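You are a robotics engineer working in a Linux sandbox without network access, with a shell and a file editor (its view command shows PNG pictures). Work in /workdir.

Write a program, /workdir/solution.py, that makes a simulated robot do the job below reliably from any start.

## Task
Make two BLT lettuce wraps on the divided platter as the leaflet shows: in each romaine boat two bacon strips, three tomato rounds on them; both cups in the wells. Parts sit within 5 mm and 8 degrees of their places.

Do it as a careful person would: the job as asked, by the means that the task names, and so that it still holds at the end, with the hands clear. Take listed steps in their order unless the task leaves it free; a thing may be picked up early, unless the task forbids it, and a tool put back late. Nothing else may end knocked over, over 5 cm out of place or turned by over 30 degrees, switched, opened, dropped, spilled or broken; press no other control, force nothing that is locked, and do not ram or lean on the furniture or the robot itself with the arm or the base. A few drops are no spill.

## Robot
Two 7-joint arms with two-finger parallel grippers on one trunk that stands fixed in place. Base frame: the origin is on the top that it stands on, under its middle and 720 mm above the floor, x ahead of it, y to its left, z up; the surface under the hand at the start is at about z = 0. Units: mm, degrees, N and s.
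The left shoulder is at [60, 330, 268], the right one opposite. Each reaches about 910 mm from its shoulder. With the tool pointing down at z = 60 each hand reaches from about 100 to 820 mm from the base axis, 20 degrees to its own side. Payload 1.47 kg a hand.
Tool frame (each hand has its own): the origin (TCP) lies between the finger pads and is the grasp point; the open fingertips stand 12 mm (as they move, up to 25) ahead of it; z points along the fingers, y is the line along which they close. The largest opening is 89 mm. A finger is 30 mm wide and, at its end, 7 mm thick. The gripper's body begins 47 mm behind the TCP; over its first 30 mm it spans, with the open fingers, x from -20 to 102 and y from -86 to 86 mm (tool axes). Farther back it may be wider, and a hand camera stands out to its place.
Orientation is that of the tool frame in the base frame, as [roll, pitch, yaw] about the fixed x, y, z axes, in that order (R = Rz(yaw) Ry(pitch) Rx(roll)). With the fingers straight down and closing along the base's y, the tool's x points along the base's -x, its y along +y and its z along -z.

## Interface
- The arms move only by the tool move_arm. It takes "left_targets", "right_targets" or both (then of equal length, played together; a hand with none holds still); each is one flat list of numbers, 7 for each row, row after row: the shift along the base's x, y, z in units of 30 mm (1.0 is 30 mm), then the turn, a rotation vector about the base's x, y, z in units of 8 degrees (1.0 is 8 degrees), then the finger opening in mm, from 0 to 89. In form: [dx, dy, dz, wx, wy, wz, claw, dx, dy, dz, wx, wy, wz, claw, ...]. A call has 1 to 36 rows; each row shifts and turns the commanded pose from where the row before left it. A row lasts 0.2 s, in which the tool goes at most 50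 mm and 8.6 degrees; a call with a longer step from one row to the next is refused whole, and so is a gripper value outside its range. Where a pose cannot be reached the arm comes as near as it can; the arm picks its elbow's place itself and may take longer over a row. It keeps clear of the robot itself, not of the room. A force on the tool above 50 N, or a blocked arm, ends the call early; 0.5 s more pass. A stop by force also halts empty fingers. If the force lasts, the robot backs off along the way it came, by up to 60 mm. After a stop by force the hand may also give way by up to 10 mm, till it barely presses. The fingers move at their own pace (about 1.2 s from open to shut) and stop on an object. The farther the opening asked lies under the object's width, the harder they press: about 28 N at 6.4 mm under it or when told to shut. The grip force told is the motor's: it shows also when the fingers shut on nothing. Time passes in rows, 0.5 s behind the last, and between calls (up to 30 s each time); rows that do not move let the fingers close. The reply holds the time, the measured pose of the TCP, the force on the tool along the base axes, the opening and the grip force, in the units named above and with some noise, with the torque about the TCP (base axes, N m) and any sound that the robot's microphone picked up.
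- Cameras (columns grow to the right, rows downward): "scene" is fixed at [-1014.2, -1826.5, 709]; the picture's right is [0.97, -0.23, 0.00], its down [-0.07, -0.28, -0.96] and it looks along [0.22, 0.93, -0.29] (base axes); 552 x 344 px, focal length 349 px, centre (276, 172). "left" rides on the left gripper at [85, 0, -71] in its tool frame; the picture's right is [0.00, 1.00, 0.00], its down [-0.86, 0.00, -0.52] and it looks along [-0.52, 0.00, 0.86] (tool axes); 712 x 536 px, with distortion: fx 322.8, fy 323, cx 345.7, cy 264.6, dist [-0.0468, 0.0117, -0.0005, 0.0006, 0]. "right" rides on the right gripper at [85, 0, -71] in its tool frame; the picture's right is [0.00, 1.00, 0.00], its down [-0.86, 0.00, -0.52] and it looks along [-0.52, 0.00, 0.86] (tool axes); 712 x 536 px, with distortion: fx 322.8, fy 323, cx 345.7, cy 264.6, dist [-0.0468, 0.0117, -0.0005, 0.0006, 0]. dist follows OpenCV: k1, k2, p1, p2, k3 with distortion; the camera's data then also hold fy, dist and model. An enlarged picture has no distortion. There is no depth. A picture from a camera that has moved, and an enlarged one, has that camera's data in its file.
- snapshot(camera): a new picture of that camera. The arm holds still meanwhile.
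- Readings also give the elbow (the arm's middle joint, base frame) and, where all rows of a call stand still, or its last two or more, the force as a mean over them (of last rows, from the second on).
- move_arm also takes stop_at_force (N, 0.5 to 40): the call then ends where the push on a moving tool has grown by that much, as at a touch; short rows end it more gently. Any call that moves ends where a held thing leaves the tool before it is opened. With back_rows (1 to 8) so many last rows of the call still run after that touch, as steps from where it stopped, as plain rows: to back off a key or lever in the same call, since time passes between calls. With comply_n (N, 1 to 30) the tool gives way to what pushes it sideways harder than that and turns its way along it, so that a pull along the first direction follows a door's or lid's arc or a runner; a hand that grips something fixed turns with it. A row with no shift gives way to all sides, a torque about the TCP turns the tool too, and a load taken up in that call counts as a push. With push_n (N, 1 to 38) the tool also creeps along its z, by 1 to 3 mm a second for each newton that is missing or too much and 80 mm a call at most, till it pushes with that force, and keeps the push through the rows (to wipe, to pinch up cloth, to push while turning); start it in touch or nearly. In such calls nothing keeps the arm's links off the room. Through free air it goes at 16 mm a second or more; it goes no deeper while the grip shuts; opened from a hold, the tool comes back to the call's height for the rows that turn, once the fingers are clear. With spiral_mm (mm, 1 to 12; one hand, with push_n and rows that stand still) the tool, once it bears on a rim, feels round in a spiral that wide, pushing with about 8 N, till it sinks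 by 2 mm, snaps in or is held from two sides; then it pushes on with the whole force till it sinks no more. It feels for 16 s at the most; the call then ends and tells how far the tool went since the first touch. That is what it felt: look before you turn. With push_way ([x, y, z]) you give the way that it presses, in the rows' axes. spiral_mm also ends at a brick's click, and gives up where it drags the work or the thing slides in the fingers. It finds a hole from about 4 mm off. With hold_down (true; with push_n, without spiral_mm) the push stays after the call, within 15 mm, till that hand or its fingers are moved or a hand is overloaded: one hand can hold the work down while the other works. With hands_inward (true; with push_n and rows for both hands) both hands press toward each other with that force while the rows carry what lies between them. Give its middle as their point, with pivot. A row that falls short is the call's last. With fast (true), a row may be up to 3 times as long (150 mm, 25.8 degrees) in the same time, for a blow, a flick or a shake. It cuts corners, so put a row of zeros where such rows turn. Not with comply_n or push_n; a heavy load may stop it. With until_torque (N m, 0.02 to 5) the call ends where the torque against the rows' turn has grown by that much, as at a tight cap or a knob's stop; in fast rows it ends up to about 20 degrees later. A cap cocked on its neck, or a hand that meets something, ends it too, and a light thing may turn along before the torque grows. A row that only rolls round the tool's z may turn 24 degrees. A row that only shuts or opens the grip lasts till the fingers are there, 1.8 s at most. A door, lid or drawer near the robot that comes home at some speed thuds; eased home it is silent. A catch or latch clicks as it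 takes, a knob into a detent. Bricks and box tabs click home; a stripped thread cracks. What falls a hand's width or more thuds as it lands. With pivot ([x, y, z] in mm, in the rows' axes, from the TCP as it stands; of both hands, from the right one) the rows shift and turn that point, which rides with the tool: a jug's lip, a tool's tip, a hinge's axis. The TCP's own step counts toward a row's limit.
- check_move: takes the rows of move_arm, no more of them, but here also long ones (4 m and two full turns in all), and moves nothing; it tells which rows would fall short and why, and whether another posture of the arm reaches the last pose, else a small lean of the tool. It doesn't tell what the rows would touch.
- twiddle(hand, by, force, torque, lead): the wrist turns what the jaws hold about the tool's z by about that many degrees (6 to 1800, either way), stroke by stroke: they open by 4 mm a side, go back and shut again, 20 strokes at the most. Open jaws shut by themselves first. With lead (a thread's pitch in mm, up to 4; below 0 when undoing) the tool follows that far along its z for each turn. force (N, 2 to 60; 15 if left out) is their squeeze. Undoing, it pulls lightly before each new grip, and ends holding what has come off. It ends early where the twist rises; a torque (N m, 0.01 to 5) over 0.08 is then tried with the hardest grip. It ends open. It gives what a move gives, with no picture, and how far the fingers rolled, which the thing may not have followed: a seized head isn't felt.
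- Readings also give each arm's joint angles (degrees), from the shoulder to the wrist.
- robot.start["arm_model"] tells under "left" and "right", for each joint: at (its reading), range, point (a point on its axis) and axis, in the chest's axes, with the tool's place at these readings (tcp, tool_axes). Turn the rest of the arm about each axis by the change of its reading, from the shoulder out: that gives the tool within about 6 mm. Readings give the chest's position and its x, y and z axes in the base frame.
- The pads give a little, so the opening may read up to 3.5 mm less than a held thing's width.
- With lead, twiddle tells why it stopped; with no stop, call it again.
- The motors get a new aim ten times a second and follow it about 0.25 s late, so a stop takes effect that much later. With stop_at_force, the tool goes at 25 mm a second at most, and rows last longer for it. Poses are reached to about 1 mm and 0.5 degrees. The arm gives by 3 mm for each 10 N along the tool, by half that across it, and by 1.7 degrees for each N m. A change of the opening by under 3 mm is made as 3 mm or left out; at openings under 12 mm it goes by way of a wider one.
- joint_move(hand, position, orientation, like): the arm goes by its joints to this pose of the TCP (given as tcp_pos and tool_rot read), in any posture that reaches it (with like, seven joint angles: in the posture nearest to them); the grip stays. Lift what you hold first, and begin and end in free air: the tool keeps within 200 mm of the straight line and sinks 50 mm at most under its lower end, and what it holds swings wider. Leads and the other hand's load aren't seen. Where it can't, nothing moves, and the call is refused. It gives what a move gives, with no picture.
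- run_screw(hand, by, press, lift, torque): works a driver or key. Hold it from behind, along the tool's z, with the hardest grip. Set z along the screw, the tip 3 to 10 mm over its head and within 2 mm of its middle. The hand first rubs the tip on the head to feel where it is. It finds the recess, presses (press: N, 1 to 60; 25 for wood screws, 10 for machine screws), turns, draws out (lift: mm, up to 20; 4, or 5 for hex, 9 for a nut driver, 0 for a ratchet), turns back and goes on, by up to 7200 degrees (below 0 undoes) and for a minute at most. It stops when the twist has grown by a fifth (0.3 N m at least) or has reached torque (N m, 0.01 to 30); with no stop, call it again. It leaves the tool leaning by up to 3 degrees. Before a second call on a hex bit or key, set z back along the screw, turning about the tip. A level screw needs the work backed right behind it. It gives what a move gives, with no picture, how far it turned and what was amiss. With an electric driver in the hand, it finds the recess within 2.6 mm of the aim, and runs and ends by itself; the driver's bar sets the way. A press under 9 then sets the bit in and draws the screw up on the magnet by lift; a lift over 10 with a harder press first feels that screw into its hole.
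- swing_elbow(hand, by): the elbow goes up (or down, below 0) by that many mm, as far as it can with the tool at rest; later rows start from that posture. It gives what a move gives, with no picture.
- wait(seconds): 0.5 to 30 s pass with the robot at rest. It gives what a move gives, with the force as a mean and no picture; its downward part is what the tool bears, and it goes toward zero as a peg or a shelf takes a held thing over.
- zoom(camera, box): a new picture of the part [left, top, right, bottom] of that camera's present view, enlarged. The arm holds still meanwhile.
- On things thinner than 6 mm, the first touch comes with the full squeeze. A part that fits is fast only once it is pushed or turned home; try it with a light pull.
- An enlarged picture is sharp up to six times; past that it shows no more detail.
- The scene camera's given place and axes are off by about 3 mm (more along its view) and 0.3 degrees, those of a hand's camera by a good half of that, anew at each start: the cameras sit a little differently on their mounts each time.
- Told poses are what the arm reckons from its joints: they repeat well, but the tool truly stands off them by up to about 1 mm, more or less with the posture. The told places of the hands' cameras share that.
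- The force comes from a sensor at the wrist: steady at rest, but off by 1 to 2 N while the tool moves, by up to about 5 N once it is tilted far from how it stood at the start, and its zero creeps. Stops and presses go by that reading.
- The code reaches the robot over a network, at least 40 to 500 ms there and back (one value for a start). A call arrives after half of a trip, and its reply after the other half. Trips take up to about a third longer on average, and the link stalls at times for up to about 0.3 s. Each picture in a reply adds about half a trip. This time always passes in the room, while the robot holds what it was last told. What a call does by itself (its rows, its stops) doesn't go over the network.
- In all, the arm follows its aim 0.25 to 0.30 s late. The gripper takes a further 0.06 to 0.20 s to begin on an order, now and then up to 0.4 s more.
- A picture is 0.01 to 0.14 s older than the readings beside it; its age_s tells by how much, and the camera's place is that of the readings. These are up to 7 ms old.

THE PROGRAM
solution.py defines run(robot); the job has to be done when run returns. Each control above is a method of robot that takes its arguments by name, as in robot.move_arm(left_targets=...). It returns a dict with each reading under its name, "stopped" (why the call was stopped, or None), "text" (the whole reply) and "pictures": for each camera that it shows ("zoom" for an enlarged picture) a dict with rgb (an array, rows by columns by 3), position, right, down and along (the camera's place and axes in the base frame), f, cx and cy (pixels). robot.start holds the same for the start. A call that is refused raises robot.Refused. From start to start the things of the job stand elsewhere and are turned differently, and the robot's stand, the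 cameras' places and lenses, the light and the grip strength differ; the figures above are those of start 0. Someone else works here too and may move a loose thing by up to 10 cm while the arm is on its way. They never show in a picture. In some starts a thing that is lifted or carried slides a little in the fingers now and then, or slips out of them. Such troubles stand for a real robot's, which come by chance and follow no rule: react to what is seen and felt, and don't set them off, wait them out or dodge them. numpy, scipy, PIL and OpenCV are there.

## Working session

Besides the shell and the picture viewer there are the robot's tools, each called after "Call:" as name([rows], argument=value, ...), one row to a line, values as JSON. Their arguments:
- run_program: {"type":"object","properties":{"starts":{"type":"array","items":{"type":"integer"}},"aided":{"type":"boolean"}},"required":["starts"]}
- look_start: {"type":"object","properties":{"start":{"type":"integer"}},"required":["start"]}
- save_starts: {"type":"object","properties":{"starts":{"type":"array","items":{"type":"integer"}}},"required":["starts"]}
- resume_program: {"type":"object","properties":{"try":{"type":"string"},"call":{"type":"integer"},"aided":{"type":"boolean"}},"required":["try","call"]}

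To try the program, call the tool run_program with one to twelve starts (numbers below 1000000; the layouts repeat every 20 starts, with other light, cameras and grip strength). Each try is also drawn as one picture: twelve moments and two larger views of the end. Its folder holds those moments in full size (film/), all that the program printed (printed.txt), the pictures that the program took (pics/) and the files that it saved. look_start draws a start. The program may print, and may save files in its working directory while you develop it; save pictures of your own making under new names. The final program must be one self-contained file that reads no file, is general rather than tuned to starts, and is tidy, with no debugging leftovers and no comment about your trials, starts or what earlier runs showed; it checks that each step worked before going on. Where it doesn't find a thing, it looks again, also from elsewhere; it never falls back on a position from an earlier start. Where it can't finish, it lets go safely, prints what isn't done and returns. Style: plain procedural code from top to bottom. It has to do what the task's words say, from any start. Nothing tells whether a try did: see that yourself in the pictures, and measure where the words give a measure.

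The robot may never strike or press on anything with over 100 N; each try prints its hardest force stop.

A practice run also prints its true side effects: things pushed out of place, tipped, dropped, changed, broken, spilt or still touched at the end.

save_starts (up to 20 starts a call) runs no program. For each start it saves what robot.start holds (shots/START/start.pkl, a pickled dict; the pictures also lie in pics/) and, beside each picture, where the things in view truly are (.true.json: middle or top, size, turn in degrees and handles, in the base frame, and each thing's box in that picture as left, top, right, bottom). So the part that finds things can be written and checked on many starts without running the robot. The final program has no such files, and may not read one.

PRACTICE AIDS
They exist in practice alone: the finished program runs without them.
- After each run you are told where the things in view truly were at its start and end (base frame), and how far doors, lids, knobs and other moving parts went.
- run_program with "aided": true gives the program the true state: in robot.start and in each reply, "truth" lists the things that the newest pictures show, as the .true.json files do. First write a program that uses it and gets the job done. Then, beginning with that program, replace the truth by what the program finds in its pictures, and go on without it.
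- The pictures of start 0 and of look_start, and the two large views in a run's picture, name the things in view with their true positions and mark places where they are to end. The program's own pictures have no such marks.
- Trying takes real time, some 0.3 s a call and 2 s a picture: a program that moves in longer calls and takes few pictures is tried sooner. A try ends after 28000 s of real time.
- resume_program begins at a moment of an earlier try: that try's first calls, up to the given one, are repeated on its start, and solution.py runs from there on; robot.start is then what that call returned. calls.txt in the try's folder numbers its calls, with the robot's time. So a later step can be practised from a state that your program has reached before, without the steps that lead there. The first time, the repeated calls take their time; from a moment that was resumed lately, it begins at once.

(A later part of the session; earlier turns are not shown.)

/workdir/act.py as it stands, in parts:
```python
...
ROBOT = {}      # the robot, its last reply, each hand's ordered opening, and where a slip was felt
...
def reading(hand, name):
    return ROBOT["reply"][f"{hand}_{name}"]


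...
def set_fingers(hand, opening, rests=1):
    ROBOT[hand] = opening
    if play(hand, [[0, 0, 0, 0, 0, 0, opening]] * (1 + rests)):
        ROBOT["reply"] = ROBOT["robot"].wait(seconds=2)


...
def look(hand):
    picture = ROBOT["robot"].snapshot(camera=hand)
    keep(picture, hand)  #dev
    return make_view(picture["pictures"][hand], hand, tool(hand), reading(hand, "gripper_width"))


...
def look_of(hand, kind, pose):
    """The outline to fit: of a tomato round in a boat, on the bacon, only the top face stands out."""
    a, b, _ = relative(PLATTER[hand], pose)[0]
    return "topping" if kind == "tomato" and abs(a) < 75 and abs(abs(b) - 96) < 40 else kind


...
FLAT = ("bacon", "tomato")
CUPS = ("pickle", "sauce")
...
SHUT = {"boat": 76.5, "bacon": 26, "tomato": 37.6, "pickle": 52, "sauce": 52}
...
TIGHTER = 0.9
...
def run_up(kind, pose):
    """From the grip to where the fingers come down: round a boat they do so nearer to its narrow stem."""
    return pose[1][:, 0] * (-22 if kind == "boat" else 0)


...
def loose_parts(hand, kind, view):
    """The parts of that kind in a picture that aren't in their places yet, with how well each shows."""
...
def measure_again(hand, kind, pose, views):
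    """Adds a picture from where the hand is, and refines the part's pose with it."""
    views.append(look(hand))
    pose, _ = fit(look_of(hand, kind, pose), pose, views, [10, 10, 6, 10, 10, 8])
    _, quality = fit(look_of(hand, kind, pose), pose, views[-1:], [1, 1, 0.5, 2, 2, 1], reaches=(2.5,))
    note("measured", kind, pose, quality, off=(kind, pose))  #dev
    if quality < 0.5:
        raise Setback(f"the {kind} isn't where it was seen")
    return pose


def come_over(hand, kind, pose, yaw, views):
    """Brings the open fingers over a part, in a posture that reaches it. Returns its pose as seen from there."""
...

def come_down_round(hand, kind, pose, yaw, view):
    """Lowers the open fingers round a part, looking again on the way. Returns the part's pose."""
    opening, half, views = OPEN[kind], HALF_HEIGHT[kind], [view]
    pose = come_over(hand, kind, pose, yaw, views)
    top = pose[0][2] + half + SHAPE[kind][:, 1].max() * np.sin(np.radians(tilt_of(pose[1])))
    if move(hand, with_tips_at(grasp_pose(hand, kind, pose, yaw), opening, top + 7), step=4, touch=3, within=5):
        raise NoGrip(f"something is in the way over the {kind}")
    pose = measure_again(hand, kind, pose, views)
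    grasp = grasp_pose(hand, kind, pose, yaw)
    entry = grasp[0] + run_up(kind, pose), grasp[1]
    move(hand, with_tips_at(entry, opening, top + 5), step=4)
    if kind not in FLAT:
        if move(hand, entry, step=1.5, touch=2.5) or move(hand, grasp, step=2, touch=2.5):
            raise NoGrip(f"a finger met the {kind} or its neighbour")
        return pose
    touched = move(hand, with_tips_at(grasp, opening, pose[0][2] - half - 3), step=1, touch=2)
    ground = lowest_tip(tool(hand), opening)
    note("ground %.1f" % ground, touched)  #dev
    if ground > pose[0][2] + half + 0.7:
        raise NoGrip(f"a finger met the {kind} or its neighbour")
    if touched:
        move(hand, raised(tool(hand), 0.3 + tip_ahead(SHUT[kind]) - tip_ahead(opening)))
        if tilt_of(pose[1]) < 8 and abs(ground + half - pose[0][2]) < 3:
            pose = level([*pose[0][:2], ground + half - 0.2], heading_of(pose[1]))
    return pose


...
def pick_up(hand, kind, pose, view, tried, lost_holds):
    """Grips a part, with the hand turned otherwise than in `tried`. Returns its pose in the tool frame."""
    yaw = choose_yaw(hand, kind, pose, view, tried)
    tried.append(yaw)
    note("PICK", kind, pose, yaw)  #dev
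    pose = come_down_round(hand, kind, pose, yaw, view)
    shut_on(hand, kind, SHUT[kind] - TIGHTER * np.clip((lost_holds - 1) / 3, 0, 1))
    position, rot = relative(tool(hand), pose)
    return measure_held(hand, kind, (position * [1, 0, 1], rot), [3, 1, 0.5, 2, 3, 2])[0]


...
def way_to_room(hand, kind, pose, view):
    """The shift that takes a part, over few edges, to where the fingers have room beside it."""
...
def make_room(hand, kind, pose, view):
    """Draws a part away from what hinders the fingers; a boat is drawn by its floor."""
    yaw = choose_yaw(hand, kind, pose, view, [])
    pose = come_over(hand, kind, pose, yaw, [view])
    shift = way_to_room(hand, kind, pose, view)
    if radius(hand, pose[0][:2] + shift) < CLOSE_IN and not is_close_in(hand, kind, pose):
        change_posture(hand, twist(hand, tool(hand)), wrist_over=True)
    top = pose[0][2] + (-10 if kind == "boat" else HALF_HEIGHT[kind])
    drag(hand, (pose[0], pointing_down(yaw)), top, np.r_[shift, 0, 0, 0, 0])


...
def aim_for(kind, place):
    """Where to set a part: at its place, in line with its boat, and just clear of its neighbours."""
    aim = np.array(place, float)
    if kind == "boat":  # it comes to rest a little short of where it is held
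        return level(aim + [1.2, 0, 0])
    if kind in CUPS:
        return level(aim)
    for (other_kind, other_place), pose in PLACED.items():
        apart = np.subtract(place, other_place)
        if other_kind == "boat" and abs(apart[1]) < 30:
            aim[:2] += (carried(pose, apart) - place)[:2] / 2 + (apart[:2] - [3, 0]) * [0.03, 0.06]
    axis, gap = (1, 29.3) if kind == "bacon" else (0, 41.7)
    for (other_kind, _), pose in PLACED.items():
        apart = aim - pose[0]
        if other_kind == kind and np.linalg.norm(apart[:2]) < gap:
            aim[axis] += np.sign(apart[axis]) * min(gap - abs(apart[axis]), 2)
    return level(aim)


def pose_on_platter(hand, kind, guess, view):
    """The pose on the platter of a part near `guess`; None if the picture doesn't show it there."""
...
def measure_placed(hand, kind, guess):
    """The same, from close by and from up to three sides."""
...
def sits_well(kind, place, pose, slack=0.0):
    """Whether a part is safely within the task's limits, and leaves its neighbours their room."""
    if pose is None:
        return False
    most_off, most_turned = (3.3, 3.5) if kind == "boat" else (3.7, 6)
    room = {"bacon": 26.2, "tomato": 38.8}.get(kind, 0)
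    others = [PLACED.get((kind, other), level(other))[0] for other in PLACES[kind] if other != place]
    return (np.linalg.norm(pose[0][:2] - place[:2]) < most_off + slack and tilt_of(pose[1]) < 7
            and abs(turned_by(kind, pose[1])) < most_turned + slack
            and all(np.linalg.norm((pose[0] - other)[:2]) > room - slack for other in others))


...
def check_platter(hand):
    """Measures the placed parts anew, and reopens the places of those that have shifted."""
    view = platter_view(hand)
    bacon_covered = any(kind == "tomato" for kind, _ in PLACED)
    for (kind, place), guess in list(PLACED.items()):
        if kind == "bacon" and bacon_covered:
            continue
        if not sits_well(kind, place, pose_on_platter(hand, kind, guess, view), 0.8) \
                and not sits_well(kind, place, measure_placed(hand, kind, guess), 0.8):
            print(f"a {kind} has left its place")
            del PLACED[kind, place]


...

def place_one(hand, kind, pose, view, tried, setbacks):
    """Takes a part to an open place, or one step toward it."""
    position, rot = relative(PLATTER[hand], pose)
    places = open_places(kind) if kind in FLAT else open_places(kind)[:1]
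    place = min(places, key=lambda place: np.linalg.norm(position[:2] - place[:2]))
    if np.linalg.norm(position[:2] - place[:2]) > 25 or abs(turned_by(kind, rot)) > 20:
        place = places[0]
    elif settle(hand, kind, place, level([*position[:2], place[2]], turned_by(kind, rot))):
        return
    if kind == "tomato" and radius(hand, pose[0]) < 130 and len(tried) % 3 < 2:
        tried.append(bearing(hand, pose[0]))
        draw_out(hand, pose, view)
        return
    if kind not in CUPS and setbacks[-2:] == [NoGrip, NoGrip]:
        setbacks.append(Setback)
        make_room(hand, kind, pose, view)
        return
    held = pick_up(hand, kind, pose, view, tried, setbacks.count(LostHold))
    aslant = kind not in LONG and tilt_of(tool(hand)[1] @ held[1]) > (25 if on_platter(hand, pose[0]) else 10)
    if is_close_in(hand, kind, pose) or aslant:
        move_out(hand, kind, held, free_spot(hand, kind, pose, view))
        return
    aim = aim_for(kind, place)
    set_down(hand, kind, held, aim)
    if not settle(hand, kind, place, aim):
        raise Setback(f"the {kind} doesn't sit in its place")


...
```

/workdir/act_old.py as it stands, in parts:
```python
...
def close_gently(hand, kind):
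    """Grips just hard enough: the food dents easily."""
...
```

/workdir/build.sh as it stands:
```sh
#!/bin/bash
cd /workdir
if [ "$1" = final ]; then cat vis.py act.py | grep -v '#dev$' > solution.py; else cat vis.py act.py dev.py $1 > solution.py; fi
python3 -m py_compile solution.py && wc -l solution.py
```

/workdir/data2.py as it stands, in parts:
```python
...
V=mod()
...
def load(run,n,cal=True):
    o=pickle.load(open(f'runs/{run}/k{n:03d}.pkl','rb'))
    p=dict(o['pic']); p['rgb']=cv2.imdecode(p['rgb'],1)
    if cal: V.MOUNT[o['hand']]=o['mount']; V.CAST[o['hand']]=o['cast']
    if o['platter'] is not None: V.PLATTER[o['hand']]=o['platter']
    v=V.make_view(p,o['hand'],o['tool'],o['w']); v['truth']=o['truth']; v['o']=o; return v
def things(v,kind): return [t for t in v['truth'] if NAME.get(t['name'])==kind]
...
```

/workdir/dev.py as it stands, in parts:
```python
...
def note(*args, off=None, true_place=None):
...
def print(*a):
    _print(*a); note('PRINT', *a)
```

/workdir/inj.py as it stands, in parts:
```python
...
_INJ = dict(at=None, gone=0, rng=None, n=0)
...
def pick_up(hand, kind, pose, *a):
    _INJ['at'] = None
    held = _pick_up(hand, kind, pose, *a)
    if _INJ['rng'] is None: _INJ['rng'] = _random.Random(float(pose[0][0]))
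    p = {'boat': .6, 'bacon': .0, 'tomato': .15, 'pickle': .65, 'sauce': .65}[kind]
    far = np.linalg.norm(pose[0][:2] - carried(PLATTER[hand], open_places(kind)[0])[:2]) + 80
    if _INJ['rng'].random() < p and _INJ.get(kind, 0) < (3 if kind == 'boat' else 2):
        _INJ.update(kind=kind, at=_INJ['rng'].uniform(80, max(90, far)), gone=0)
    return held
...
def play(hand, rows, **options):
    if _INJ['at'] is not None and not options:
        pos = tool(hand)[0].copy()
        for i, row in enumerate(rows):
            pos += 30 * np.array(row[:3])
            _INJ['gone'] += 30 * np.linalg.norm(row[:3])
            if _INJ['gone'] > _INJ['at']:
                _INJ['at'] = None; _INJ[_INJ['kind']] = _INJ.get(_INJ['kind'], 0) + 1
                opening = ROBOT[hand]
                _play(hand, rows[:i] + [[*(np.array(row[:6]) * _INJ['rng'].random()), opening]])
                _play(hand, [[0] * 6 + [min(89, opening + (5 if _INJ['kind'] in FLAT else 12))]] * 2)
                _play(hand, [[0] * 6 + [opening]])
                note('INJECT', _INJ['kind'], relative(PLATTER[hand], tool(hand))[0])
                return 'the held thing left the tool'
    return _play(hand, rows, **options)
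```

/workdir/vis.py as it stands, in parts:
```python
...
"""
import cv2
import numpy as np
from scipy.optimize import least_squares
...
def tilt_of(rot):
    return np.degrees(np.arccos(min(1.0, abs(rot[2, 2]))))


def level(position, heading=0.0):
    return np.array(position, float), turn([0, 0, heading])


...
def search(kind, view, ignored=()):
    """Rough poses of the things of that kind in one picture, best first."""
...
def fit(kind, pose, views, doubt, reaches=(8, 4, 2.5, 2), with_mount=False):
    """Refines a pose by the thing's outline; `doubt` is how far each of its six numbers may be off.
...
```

```bash
cd /workdir && grep -n -A14 "^def small_stroke" runs/045_start203/solution.py; grep -n -A16 "^def shut_on" runs/045_start203/solution.py; grep -n -E "^(STROKE|SHUT|OPEN|LEAST_GRIP|TIGHTER)" runs/045_start203/solution.py; grep -v -E "follow|seen .* 0\.[0-4][0-9] |seen .*True" runs/048_start256/log.txt | grep -E "#2(1[5-9]|2[0-9]|3[0-4]) " | cut -c1-170
```

```text
852:def small_stroke(hand):
853-    """Shuts the fingers by the least stroke that they make, as which they take any smaller order.
854-
855-    It is one short row, and then time to carry it out: while rows run, fingers that
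856-    start late overshoot, which would crush the food.
857-    """
858-    set_fingers(hand, reading(hand, "gripper_width") - 0.75 * STROKE, rests=0)
859-    time.sleep(0.5)
860-    ROBOT["reply"] = ROBOT["robot"].wait(seconds=0.5)
861-
862-
863-def shut_on(hand, kind, opening):
864-    """Shuts the fingers to that opening, and a little farther each time until they hold the part gently."""
865-    for opening in opening - TIGHTER * np.arange(5):
866-        set_fingers(hand, opening + 2 * STROKE)
863:def shut_on(hand, kind, opening):
864-    """Shuts the fingers to that opening, and a little farther each time until they hold the part gently."""
865-    for opening in opening - TIGHTER * np.arange(5):
866-        set_fingers(hand, opening + 2 * STROKE)
867-        small_stroke(hand)
868-        small_stroke(hand)
869-        note("grip", kind, opening, reading(hand, "gripper_width"), reading(hand, "finger_force"))  #dev
870-        if LEAST_GRIP[kind] <= reading(hand, "finger_force") < (DENTING if kind in FLAT else np.inf):
871-            return
872-    raise LostHold(f"the fingers have no proper hold on the {kind}")
873-
874-
875-def pick_up(hand, kind, pose, view, tried, lost_holds):
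876-    """Grips a part, with the hand turned otherwise than in `tried`. Returns its pose in the tool frame."""
877-    yaw = choose_yaw(hand, kind, pose, view, tried)
878-    tried.append(yaw)
879-    note("PICK", kind, pose, yaw)  #dev
664:OPEN = {"boat": 89, "bacon": 36, "tomato": 49, "pickle": 70, "sauce": 70}
665:SHUT = {"boat": 76.5, "bacon": 26.2, "tomato": 37.6, "pickle": 52, "sauce": 52}
668:LEAST_GRIP = {"boat": 2.5, "bacon": 0.5, "tomato": 0.2, "pickle": 3, "sauce": 3}
669:TIGHTER = 0.9
670:STROKE = 3   # the least change of the opening that the gripper makes
1125.5 #215 placed tomato (44, 96, 10) [2.7 -7.7 0.0] 0.00 2.11 1.00 | err [0.7 -1.3 0.0] t0 TRUE [2.0 -7.0 0.0] y-92
1134.6 #215 DRAG [-2.0 7.7 -0.0 0.0 0.0 -0.0] 20.74 0.60 [0.4 0.6 1.8] [18 23 31 124 -20 37 63]
1136.5 #215 dragged 20.54 [0.3 0.4 2.6]
1140.2 #216 placed tomato (44, 96, 10) [1.0 -0.3 0.0] 0.00 1.59 1.00 | err [1.1 -0.9 0.0] t0 TRUE [0.0 0.0 0.0] y-92
1141.9 #217 placed boat (0, -96, 12) [-0.4 0.5 -0.0] 0.32 0.88 0.84 | err [0.5 -0.1 -0.0] t0 TRUE [-1.0 0.0 0.0] y-91
1141.9 #217 placed boat (0, 96, 12) [1.2 -1.7 -0.0] -2.51 1.95 0.78 | err [-0.7 -0.3 -0.0] t0 TRUE [2.0 -2.0 0.0] y-92
1141.9 #217 placed tomato (44, -96, 10) [1.0 -0.1 0.0] 0.02 1.68 1.00 | err [-0.1 -0.7 0.0] t0 TRUE [1.0 0.0 0.0] y-8
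1141.9 #217 placed tomato (3, -96, 10) [-0.2 -0.2 0.0] -0.03 0.60 1.00 | err [-0.3 -0.8 0.0] t0 TRUE [0.0 0.0 0.0] y175
1141.9 #217 placed tomato (-38, -96, 10) [-1.2 -0.5 0.0] -0.04 2.76 0.97 | err [0.7 -1.0 0.0] t0 TRUE [-2.0 0.0 0.0] y146
1141.9 #217 placed tomato (3, 96, 10) [-1.1 -0.4 0.0] 0.05 1.81 1.00 | err [-0.0 -0.9 0.0] t0 TRUE [-1.0 0.0 0.0] y-142
1141.9 #217 placed tomato (-38, 96, 10) [-1.1 0.6 0.0] 0.01 2.32 1.00 | err [1.0 -0.9 0.0] t0 TRUE [-2.0 1.0 0.0] y-48
1141.9 #217 placed tomato (44, 96, 10) [0.6 0.1 0.0] -0.03 0.37 1.00 | err [0.7 -0.5 0.0] t0 TRUE [0.0 0.0 0.0] y-92
1148.2 #218   seen pickle [217.2 151.6 22.3] h0 t1 1.00 False
1148.2 #218 PICK pickle [217.2 151.6 22.3] h0 t1 240
1153.1 #219 measured pickle [221.3 153.9 27.2] h1 t1 1.00 | err [0.3 0.9 2.2] t0
1155.3 #220 measured pickle [221.6 153.9 27.2] h1 t1 0.99 | err [0.6 0.9 2.2] t0
1165.0 #220 grip pickle 52.00 55.80 16.50
1165.0 #221 held pickle [0.6 0.4 24.3] [-0.3 0.0] 0.98 16.50 | err [1.1 1.6 2.1] t0
1170.1 #222 held pickle [0.6 0.5 24.4] [0.1 0.0] 0.98 16.90 | err [2.0 -0.4 2.3] t0
1175.4 #222 INJECT pickle [52.2 0.6 56.4]
1175.4 #222 slip felt [386.3 -49.8 63.4] 51.70 0.20
1176.2 #223 held pickle [1.2 0.4 27.7] [13.2 -8.0] 0.57 1.20 | err [0.1 -0.5 10.2] t0
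1177.6 #223 short left [380.1 -50.3 60.8] [378.9 -50.2 57.2] [44 17 8 128 -26 30 74]
1179.6 #223 down True [-1.2 0.2 6.2] [0.3 0.5 0.5] [44 17 8 129 -27 29 75]
1184.8 #224 placed pickle (52, 0, 15.5) [-0.7 -3.0 0.0] 0.13 4.82 1.00 | err [-2.6 1.6 -4.5] t13 TRUE [1.0 -5.0 4.5] y-162
1186.2 #225 placed boat (0, -96, 12) [-0.6 -0.1 -0.0] 0.06 0.65 0.85 | err [-0.5 -0.5 0.0] t0 TRUE [-1.0 0.0 0.0] y-91
1186.2 #225 placed boat (0, 96, 12) [0.9 -1.8 -0.0] -2.40 1.77 0.75 | err [-1.9 -0.2 -0.0] t0 TRUE [2.0 -2.0 0.0] y-92
1186.2 #225 placed tomato (44, -96, 10) [0.8 -0.6 0.0] -0.03 1.32 1.00 | err [-1.1 -1.0 0.0] t0 TRUE [1.0 0.0 0.0] y-8
1186.2 #225 placed tomato (3, -96, 10) [-0.6 -0.7 0.0] -0.03 0.66 1.00 | err [-1.5 -1.1 0.0] t0 TRUE [0.0 0.0 0.0] y175
1186.2 #225 placed tomato (-38, -96, 10) [-1.7 -0.9 0.0] -0.04 2.07 1.00 | err [-0.6 -1.3 0.0] t0 TRUE [-2.0 0.0 0.0] y146
1186.2 #225 placed tomato (3, 96, 10) [-1.3 -0.5 0.0] 0.03 1.71 1.00 | err [-1.1 -0.9 0.0] t0 TRUE [-1.0 0.0 0.0] y-142
1186.2 #225 placed tomato (-38, 96, 10) [-1.5 0.5 0.0] -0.01 2.26 1.00 | err [-0.2 -0.8 0.0] t0 TRUE [-2.0 1.0 0.0] y-48
1186.2 #225 placed tomato (44, 96, 10) [0.4 -0.2 0.0] -0.05 1.29 1.00 | err [-0.4 -0.6 0.0] t0 TRUE [0.0 0.0 0.0] y-92
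1186.2 #225 placed pickle (52, 0, 15.5) [-0.5 -3.6 0.0] 0.18 7.12 1.00 | err [-2.4 0.9 -4.5] t13 TRUE [1.0 -5.0 4.5] y-162
1188.0 #226 placed pickle (52, 0, 15.5) [-0.5 -4.1 0.0] 0.36 9.14 1.00 | err [-2.4 0.4 -4.5] t13 TRUE [1.0 -5.0 4.5] y-162
1188.0 #226 PRINT a pickle has left its place
1191.7 #227   seen pickle [385.7 -59.4 22.5] h3 t12 1.00 False
1195.5 #228 placed pickle (52, 0, 15.5) [-0.6 -3.2 0.0] 0.08 6.34 1.00 | err [-2.5 1.3 -4.5] t13 TRUE [1.0 -5.0 4.5] y-162
1197.7 #229 placed boat (0, -96, 12) [-0.5 0.0 -0.0] 0.08 0.57 0.85 | err [-0.4 -0.4 0.0] t0 TRUE [-1.0 0.0 0.0] y-91
1197.7 #229 placed boat (0, 96, 12) [0.8 -1.3 -0.0] -2.32 1.70 0.82 | err [-1.9 0.3 -0.0] t0 TRUE [2.0 -2.0 0.0] y-92
1197.7 #229 placed tomato (44, -96, 10) [1.0 -0.5 0.0] -0.03 1.27 1.00 | err [-1.0 -0.9 0.0] t0 TRUE [1.0 0.0 0.0] y-8
1197.7 #229 placed tomato (3, -96, 10) [-0.5 -0.6 0.0] -0.03 0.72 1.00 | err [-1.4 -1.0 0.0] t0 TRUE [0.0 0.0 0.0] y175
1197.7 #229 placed tomato (-38, -96, 10) [-1.6 -0.8 0.0] -0.03 2.06 1.00 | err [-0.6 -1.2 0.0] t0 TRUE [-2.0 0.0 0.0] y146
1197.7 #229 placed tomato (3, 96, 10) [-1.3 -0.2 0.0] 0.02 2.36 1.00 | err [-1.0 -0.6 0.0] t0 TRUE [-1.0 0.0 0.0] y-142
1197.7 #229 placed tomato (-38, 96, 10) [-1.5 0.9 0.0] 0.00 2.17 1.00 | err [-0.3 -0.5 0.0] t0 TRUE [-2.0 1.0 0.0] y-48
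1197.7 #229 placed tomato (44, 96, 10) [0.5 0.2 0.0] -0.04 0.66 1.00 | err [-0.3 -0.2 0.0] t0 TRUE [0.0 0.0 0.0] y-92
1197.7 #229 placed pickle (52, 0, 15.5) [-0.3 -3.5 0.0] 0.11 7.85 1.00 | err [-2.2 1.0 -4.5] t13 TRUE [1.0 -5.0 4.5] y-162
1199.4 #230 placed pickle (52, 0, 15.5) [-0.6 -4.2 0.0] 0.24 9.66 0.99 | err [-2.4 0.4 -4.5] t13 TRUE [1.0 -5.0 4.5] y-162
1199.4 #230 PRINT a pickle has left its place
1203.1 #231   seen pickle [385.7 -59.5 22.6] h3 t12 1.00 False
1206.9 #232 placed pickle (52, 0, 15.5) [-0.5 -3.2 0.0] 0.07 5.95 0.99 | err [-2.4 1.4 -4.5] t13 TRUE [1.0 -5.0 4.5] y-162
1208.3 #233 placed boat (0, -96, 12) [-0.3 0.1 -0.0] 0.19 0.73 0.83 | err [-0.3 -0.3 0.0] t0 TRUE [-1.0 0.0 0.0] y-91
1208.3 #233 placed boat (0, 96, 12) [1.0 -1.4 -0.0] -2.35 1.76 0.83 | err [-1.8 0.2 -0.0] t0 TRUE [2.0 -2.0 0.0] y-92
1208.3 #233 placed tomato (44, -96, 10) [1.1 -0.4 0.0] -0.02 1.42 1.00 | err [-0.9 -0.8 0.0] t0 TRUE [1.0 0.0 0.0] y-8
1208.3 #233 placed tomato (3, -96, 10) [-0.3 -0.5 0.0] -0.03 0.49 1.00 | err [-1.3 -0.9 0.0] t0 TRUE [0.0 0.0 0.0] y175
1208.3 #233 placed tomato (-38, -96, 10) [-1.3 -0.8 0.0] -0.03 2.08 1.00 | err [-0.3 -1.1 0.0] t0 TRUE [-2.0 0.0 0.0] y146
1208.3 #233 placed tomato (3, 96, 10) [-1.2 -0.2 0.0] 0.02 1.66 1.00 | err [-0.9 -0.6 0.0] t0 TRUE [-1.0 0.0 0.0] y-142
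1208.3 #233 placed tomato (-38, 96, 10) [-1.4 0.8 0.0] 0.00 1.90 1.00 | err [-0.1 -0.6 0.0] t0 TRUE [-2.0 1.0 0.0] y-48
1208.3 #233 placed tomato (44, 96, 10) [0.6 0.0 0.0] -0.02 1.15 1.00 | err [-0.2 -0.4 0.0] t0 TRUE [0.0 0.0 0.0] y-92
1208.3 #233 placed pickle (52, 0, 15.5) [-0.2 -3.5 0.0] 0.14 7.63 1.00 | err [-2.1 1.1 -4.5] t13 TRUE [1.0 -5.0 4.5] y-162
1210.8 #234 placed pickle (52, 0, 15.5) [-0.3 -4.1 0.0] 0.32 9.50 1.00 | err [-2.2 0.5 -4.5] t13 TRUE [1.0 -5.0 4.5] y-162
1210.8 #234 PRINT a pickle has left its place
```

```bash
cd /workdir && cat > t2.py <<'EOF'
import glob,re,numpy as np
D={}
for f in sorted(glob.glob('runs/04[678]_*/log.txt')+glob.glob('runs/03[0-6]_*/log.txt')+glob.glob('runs/027_*/log.txt')):
    for m in re.finditer(r'#(\d+) placed (\w+) (\(.*?\)) \[(.*?)\] (\S+) (\S+) (\S+)( \| err \[(.*?)\] t(\d+) TRUE \[(.*?)\])?',open(f).read()):
        k=m.group(2); off=np.array(m.group(4).split(),float); q=float(m.group(7))
        if q<0.65: continue
        T=np.array(m.group(11).split(),float) if m.group(11) else None
        D.setdefault(k,[]).append((f[5:17],int(m.group(1)),off,float(m.group(6)),q,T,int(m.group(10)) if T is not None else None))
for k,L in D.items():
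    ok=[l for l in L if l[5] is not None and l[6]<4 and abs(l[5][2])<1.6 and np.hypot(*l[5][:2])<8]
    e=np.array([l[2][:2]-l[5][:2] for l in ok]); t=np.array([l[3] for l in ok])
    print(k,len(L),len(ok),'err mean',e.mean(0).round(2),'sd',e.std(0).round(2),'|e| p95/max',np.percentile(np.hypot(*e.T),[95,99,100]).round(1),'tilt',np.percentile(t,[50,95,100]).round(1))
    un=[l for l in L if l[5] is None]
    print('   unaided off',np.percentile([np.hypot(*l[2][:2]) for l in un],[50,90,95,99,100]).round(1),'tilt',np.percentile([l[3] for l in un],[50,95,99,100]).round(1))
    if k in('pickle','sauce'):
        print('   true off',np.percentile([np.hypot(*l[5][:2]) for l in ok],[50,90,100]).round(1),'meas',np.percentile([np.hypot(*l[2][:2]) for l in ok],[50,90,100]).round(1))
EOF
python3 t2.py
```

```text
boat 573 329 err mean [-0.14  0.39] sd [0.74 0.39] |e| p95/max [1.5 1.8 2.8] tilt [1.7 2.4 3.3]
   unaided off [1.2 2.3 2.8 3.4 3.9] tilt [1.7 2.5 2.8 3.5]
bacon 421 257 err mean [ 0.04 -0.04] sd [0.4  0.44] |e| p95/max [1.  1.5 2. ] tilt [2.  3.  3.8]
   unaided off [1.4 2.3 2.6 2.9 3.1] tilt [2.  3.2 3.6 3.8]
tomato 1143 613 err mean [ 0.29 -0.18] sd [0.48 0.43] |e| p95/max [1.2 1.5 1.8] tilt [1.4 3.6 5. ]
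   unaided off [1.4 2.6 3.1 3.6 4.1] tilt [1.4 3.7 4.3 4.8]
pickle 168 42 err mean [ 0.2  -0.24] sd [0.51 0.39] |e| p95/max [1.2 1.3 1.3] tilt [0.8 1.6 1.7]
   unaided off [0.7 1.1 1.1 1.3 1.4] tilt [0.8 2.  2.2 2.2]
   true off [1.  1.4 1.4] meas [0.9 1.2 1.6]
sauce 62 26 err mean [0.31 0.  ] sd [0.43 0.49] |e| p95/max [1.2 1.3 1.4] tilt [0.8 1.7 2. ]
   unaided off [0.8 1.3 1.3 1.4 1.4] tilt [0.8 2.5 4.6 5.3]
   true off [1.  1.4 1.4] meas [0.8 1.3 1.4]
```

```bash
cd /workdir && cat > t3.py <<'EOF'
from data2 import *
import re,glob,sys
def best_guess(v,kind,p,hand):
    c=[(pose,q) for pose,q in V.loose_parts(hand,kind,v)]
    return min(c,key=lambda c:np.linalg.norm(c[0][0]-p))[0] if c else None
for f in sorted(glob.glob('runs/04[78]_*/log.txt')):
    run=f.split('/')[1]; L=open(f).read().split('\n'); pick=None; done=set()
    for i,l in enumerate(L):
        m=re.search(r'#(\d+) PICK (\w+) \[(.*?)\]',l)
        if m: pick=(int(m.group(1)),m.group(2),np.array(m.group(3).split(),float)); continue
        m=re.search(r'#(\d+) measured (\w+) \[(.*?)\] h\S+ t(\d+) (\S+) \| err \[(.*?)\] t(\d+)',l)
        if m and pick and int(m.group(1))==pick[0]+1:
            q=float(m.group(5)); err=np.array(m.group(6).split(),float)
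            if q<0.75 or abs(err[2])>4.5:
                kind=pick[1]; key=(kind,tuple((pick[2]/8).round()))
                if key in done: continue
                done.add(key)
                v0=load(run,pick[0]); v1=load(run,pick[0]+1); hand=v0['hand']
                pose=best_guess(v0,kind,pick[2],hand)
                if pose is None or np.linalg.norm(pose[0]-pick[2])>8: continue
                t=min(things(v1,kind),key=lambda t:np.linalg.norm(t['centre']-pose[0])) if things(v1,kind) else None
                ray=v0['camera'][0]-pose[0]; s=''
                for h in (0,8,16):
                    lk=V.look_of(hand,kind,pose)
                    p,_=V.fit(lk,(pose[0]+h*ray/ray[2],pose[1]),[v0,v1],[10,10,6,10,10,8])
                    _,q=V.fit(lk,p,[v1],[1,1,.5,2,2,1],reaches=(2.5,))
                    s+=' | q%.2f e%.0f,%.0f t%.0f'%(q,np.linalg.norm((p[0]-t['centre'])[:2]),p[0][2]-t['centre'][2],V.tilt_of(p[1]))
                print(run[:3],run[-3:],pick[0],kind,'z%.0f t%d'%(t['centre'][2],t['tilt']),s,flush=True)
EOF
timeout 550 python3 t3.py
```

```text
047 243 21 boat z13 t0  | q0.17 e66,6 t7 | q0.16 e69,12 t8 | q0.16 e71,18 t10
047 245 67 bacon z11 t0  | q1.00 e0,-0 t3 | q1.00 e0,1 t3 | q1.00 e1,2 t4
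047 250 118 bacon z2 t180  | q1.00 e1,5 t4 | q1.00 e1,6 t5 | q1.00 e2,8 t5
047 250 138 bacon z2 t180  | q0.98 e1,5 t4 | q0.98 e1,6 t5 | q0.99 e2,8 t5
047 252 76 bacon z18 t0  | q1.00 e2,5 t3 | q1.00 e2,5 t4 | q1.00 e3,6 t4
047 252 134 tomato z12 t0  | q0.74 e7,-7 t8 | q0.85 e4,-3 t9 | q0.94 e1,2 t10
047 252 152 tomato z12 t0  | q0.61 e6,-7 t8 | q0.92 e1,4 t10 | q0.65 e7,13 t11
047 253 155 pickle z26 t53  | q0.72 e2,0 t53 | q0.72 e2,0 t53 | q0.72 e2,0 t53
048 243 8 boat z21 t0  | q0.08 e58,1 t4 | q0.10 e58,6 t4 | q0.10 e58,9 t6
048 243 196 sauce z32 t79  | q0.03 e12,-15 t31 | q0.06 e24,1 t30 | q0.16 e33,11 t33
048 243 209 sauce z32 t79  | q0.04 e16,-15 t38 | q0.00 e19,-2 t37 | q0.00 e24,7 t37
048 243 267 sauce z32 t79  | q0.03 e12,-14 t34 | q0.00 e17,-3 t32 | q0.20 e33,16 t39
048 244 87 tomato z28 t37  | q0.68 e2,-4 t32 | q0.68 e2,-4 t32 | q0.68 e2,-4 t32
048 249 128 pickle z42 t15  | q0.18 e8,-20 t15 | q0.99 e1,-1 t14 | q0.99 e1,-1 t14
048 254 23 boat z21 t0  | q0.06 e56,-4 t0 | q0.05 e56,5 t5 | q0.06 e55,10 t7
048 254 139 pickle z38 t31  | q0.26 e2,-9 t32 | q0.86 e2,0 t31 | q0.85 e2,0 t30
048 254 147 pickle z38 t31  | q0.28 e2,-10 t32 | q0.85 e3,0 t31 | q0.83 e3,0 t31
048 254 163 pickle z38 t31  | q0.74 e3,-5 t30 | q0.72 e3,-5 t30 | q0.72 e2,-5 t30
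048 254 174 pickle z38 t35  | q0.28 e3,-13 t36 | q0.75 e2,0 t37 | q0.88 e2,1 t34
048 255 8 boat z21 t0  | q0.22 e54,1 t6 | q0.22 e54,7 t6 | q0.22 e55,13 t3
048 255 104 tomato z18 t57  | q0.19 e8,-13 t23 | q0.33 e7,13 t25 | q0.27 e7,13 t25
048 255 135 tomato z18 t57  | q0.26 e5,-7 t11 | q0.33 e6,7 t10 | q0.33 e6,7 t10
048 256 135 tomato z24 t51  | q0.19 e6,-8 t29 | q0.71 e1,-2 t51 | q0.44 e3,2 t42
048 256 157 tomato z24 t51  | q0.62 e5,-10 t20 | q0.93 e0,-1 t47 | q0.89 e1,-1 t48
048 256 162 tomato z24 t50  | q0.39 e3,-5 t32 | q0.92 e1,-1 t50 | q0.40 e5,2 t30
048 256 175 tomato z23 t50  | q0.61 e3,-4 t29 | q0.96 e1,-0 t49 | q0.58 e3,1 t28
```

```bash
cd /workdir && cp act.py act_v6.py && cp vis.py vis_v6.py && python3 - <<'EOF'
import re
s=open('act.py').read()
def rep(a,b,n=1):
    global s
    assert s.count(a)==n,(a,s.count(a))
    s=s.replace(a,b)
rep('''    """Adds a picture from where the hand is, and refines the part's pose with it."""
    views.append(look(hand))
    pose, _ = fit(look_of(hand, kind, pose), pose, views, [10, 10, 6, 10, 10, 8])
    _, quality = fit(look_of(hand, kind, pose), pose, views[-1:], [1, 1, 0.5, 2, 2, 1], reaches=(2.5,))
    note(''','''    """Adds a picture from where the hand is, and refines the part's pose with it."""
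    views.append(look(hand))
    shape, sight, fits = look_of(hand, kind, pose), views[0]["camera"][0] - pose[0], []
    for higher in (0, 8, 16):  # a part that leans on something is nearer than it first seemed
        guess, _ = fit(shape, (pose[0] + higher * sight / sight[2], pose[1]), views, [10, 10, 6, 10, 10, 8])
        _, quality = fit(shape, guess, views[-1:], [1, 1, 0.5, 2, 2, 1], reaches=(2.5,))
        fits.append((guess, quality - higher / 100))
        if quality > 0.8:
            break
    pose, quality = max(fits, key=lambda result: result[1])
    note(''')
rep('''def come_down_round(hand, kind, pose, yaw, view):''','''def come_down_round(hand, kind, pose, yaw, view, with_run_up):''')
rep('''    entry = grasp[0] + run_up(kind, pose), grasp[1]''','''    entry = grasp[0] + with_run_up * run_up(kind, pose), grasp[1]''')
rep('''def shut_on(hand, kind, opening):
    """Shuts the fingers to that opening, and a little farther each time until they hold the part gently."""
    for opening in opening - TIGHTER * np.arange(5):
        set_fingers(hand, opening + 4)  # this centres the part, so that the last stroke is short and soft
        set_fingers(hand, opening, rests=0)
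        ROBOT["reply"] = ROBOT["robot"].wait(seconds=1.2)
''','''def close_gently(hand, kind, opening):
    """Centres a part between the fingers and closes on it; on food in the gripper's shortest, softest strokes."""
    strokes = 2 if kind in FLAT else 1
    set_fingers(hand, opening + (2 * STROKE if kind in FLAT else 4))
    for _ in range(strokes):
        width = reading(hand, "gripper_width")
        if width > opening + STROKE / 2:
            set_fingers(hand, width - 0.75 * STROKE if kind in FLAT else opening, rests=0)
            time.sleep(0.5)
            ROBOT["reply"] = ROBOT["robot"].wait(seconds=0.7)


def shut_on(hand, kind, opening):
    """Shuts the fingers to that opening, and a little farther each time until they hold the part gently."""
    for opening in opening - TIGHTER * np.arange(5):
        close_gently(hand, kind, opening)
''')
rep('''def pick_up(hand, kind, pose, view, tried, lost_holds):
    """Grips a part, with the hand turned otherwise than in `tried`. Returns its pose in the tool frame."""''','''def pick_up(hand, kind, pose, view, tried, setbacks):
    """Grips a part, with the hand turned otherwise than in `tried`. Returns its pose in the tool frame."""''')
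rep('''    pose = come_down_round(hand, kind, pose, yaw, view)
    shut_on(hand, kind, SHUT[kind] - TIGHTER * np.clip((lost_holds - 1) / 3, 0, 1))''','''    pose = come_down_round(hand, kind, pose, yaw, view, with_run_up=setbacks.count(NoGrip) % 2 == 0)
    shut_on(hand, kind, SHUT[kind] - TIGHTER * np.clip((setbacks.count(LostHold) - 1) / 3, 0, 1))''')
rep('''tried, setbacks.count(LostHold))''','''tried, setbacks)''')
rep('''TIGHTER = 0.9
''','''TIGHTER = 0.9
STROKE = 3   # the least change of the opening that the gripper makes
''')
rep('''    shift = way_to_room(hand, kind, pose, view)
''','''    shift = way_to_room(hand, kind, pose, view) * (1.8 if kind == "boat" else 1.1)  # the part lags
''')
rep('''    most_off, most_turned = (3.3, 3.5) if kind == "boat" else (3.7, 6)
''','''    most_off, most_turned = 2.2 if kind in CUPS else 3.4, 3.5 if kind == "boat" else 6
''')
rep('''and tilt_of(pose[1]) < 7
''','''and tilt_of(pose[1]) < 7 + slack
''')
rep('''pose_on_platter(hand, kind, guess, view), 0.8)''','''pose_on_platter(hand, kind, guess, view), 0.7)''')
rep('''measure_placed(hand, kind, guess), 0.8)''','''measure_placed(hand, kind, guess), 0.7)''')
rep('''            aim[axis] += np.sign(apart[axis]) * min(gap - abs(apart[axis]), 2)
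    return level(aim)''','''            aim[axis] += np.sign(apart[axis]) * min(gap - abs(apart[axis]), 2)
    return level(place + (aim - place) * 2.5 / max(2.5, np.linalg.norm(aim - place)))''')
open('act.py','w').write(s)
s=open('vis.py').read()
rep('''import cv2
''','''import time

import cv2
''')
open('vis.py','w').write(s)
EOF
grep -h -E "grip (tomato|bacon)" runs/04[678]_*/log.txt | awk '{k=$4" "$5; n[k]++; w[k]+=$6; f[k]+=$7} END{for(k in n) print k,n[k],w[k]/n[k],f[k]/n[k]}' | sort; grep -h "grip tomato 37.60" runs/04[678]_*/log.txt | awk '{print $6}' | sort -n | uniq -c | tr '\n' ';'; echo; python3 - <<'EOF'
import ast,numpy as np,glob
R=[ast.literal_eval(l) for f in glob.glob('/workdir/runs/045_*/ev.txt') for l in open(f)]
for i in (1,2,3): print(i,np.percentile([r[i][0] for r in R],[0,1,10,50,90,99,100]),np.percentile([r[i][1] for r in R],[0,1,10,50,90,99,100]))
EOF
```

```text
bacon 21.50 1 21.1 0
bacon 21.80 3 21.6667 0.1
bacon 22.10 2 21.55 0.15
bacon 22.40 8 22.375 0.425
bacon 22.70 3 22.7667 0.0666667
bacon 23.00 3 22.9 0.5
bacon 23.30 8 23.3375 0.1125
bacon 23.60 3 23.7 0.0666667
bacon 23.90 3 24.0667 0
bacon 24.20 8 24.05 0.1375
bacon 24.50 3 24.6667 0.0666667
bacon 24.80 3 24.8 0.166667
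bacon 25.10 11 25.4 1.13636
bacon 25.40 4 25.475 0.625
bacon 25.70 5 25.92 0.82
bacon 26.00 102 26.7186 1.86961
tomato 34.00 1 33.9 0
tomato 34.90 2 34.75 0.2
tomato 35.80 2 35.65 0.05
tomato 36.70 6 37 0.75
tomato 37.30 1 37.4 0.6
tomato 37.60 188 37.5702 0.919681
      1 36.30;      5 36.40;      2 36.50;      8 36.70;     18 36.80;     15 36.90;      3 37.00;      2 37.10;      2 37.20;      6 37.40;      8 37.50;     22 37.60;     14 37.70;     10 37.80;      2 37.90;     24 38.00;     29 38.10;      1 38.20;     15 38.40;      1 38.50;
1 [31.5 31.5 32.  32.5 32.5 32.8 32.8] [0.    0.    0.    0.1   0.1   0.374 0.9  ]
2 [28.8 28.8 28.8 29.5 29.6 29.6 30.9] [0.  0.  0.  0.1 0.1 0.2 0.7]
3 [24.8 26.  26.5 26.8 26.8 26.9 27.6] [ 0.     0.     0.2    1.2    2.2    8.874 10.4  ]
```

```bash
cd /workdir && python3 - <<'EOF'
s=open('act.py').read()
a=s.index('def close_gently('); b=s.index('        note("grip", kind')
s=s[:a]+'''def close_to(hand, opening):
    """One short row, and then time to carry it out: while rows run, fingers that start late overshoot."""
    set_fingers(hand, opening, rests=0)
    time.sleep(0.5)
    ROBOT["reply"] = ROBOT["robot"].wait(seconds=0.6)


def shut_on(hand, kind, opening):
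    """Shuts the fingers to that opening, and a little farther each time until they hold the part gently."""
    for opening in opening - TIGHTER * np.arange(5):
        if kind in FLAT:  # two of the gripper's shortest strokes, as which it takes a smaller order
            set_fingers(hand, opening + 2 * STROKE)
            for _ in range(2):
                if reading(hand, "gripper_width") > opening + STROKE / 2:
                    close_to(hand, reading(hand, "gripper_width") - 0.75 * STROKE)
        else:
            set_fingers(hand, opening + 4)  # this centres the part
            close_to(hand, opening)
'''+s[b:]
open('act.py','w').write(s)
s=open('inj.py').read()
s=s.replace("if _INJ['gone'] > _INJ['at']:","if _INJ['gone'] > _INJ['at'] and pos[2] < 125:").replace("'tomato': .15","'tomato': .1").replace("(3 if kind == 'boat' else 2)","2").replace("'boat': .6","'boat': .5")
open('inj.py','w').write(s)
EOF
./build.sh inj.py
```

```text
1305 solution.py
```

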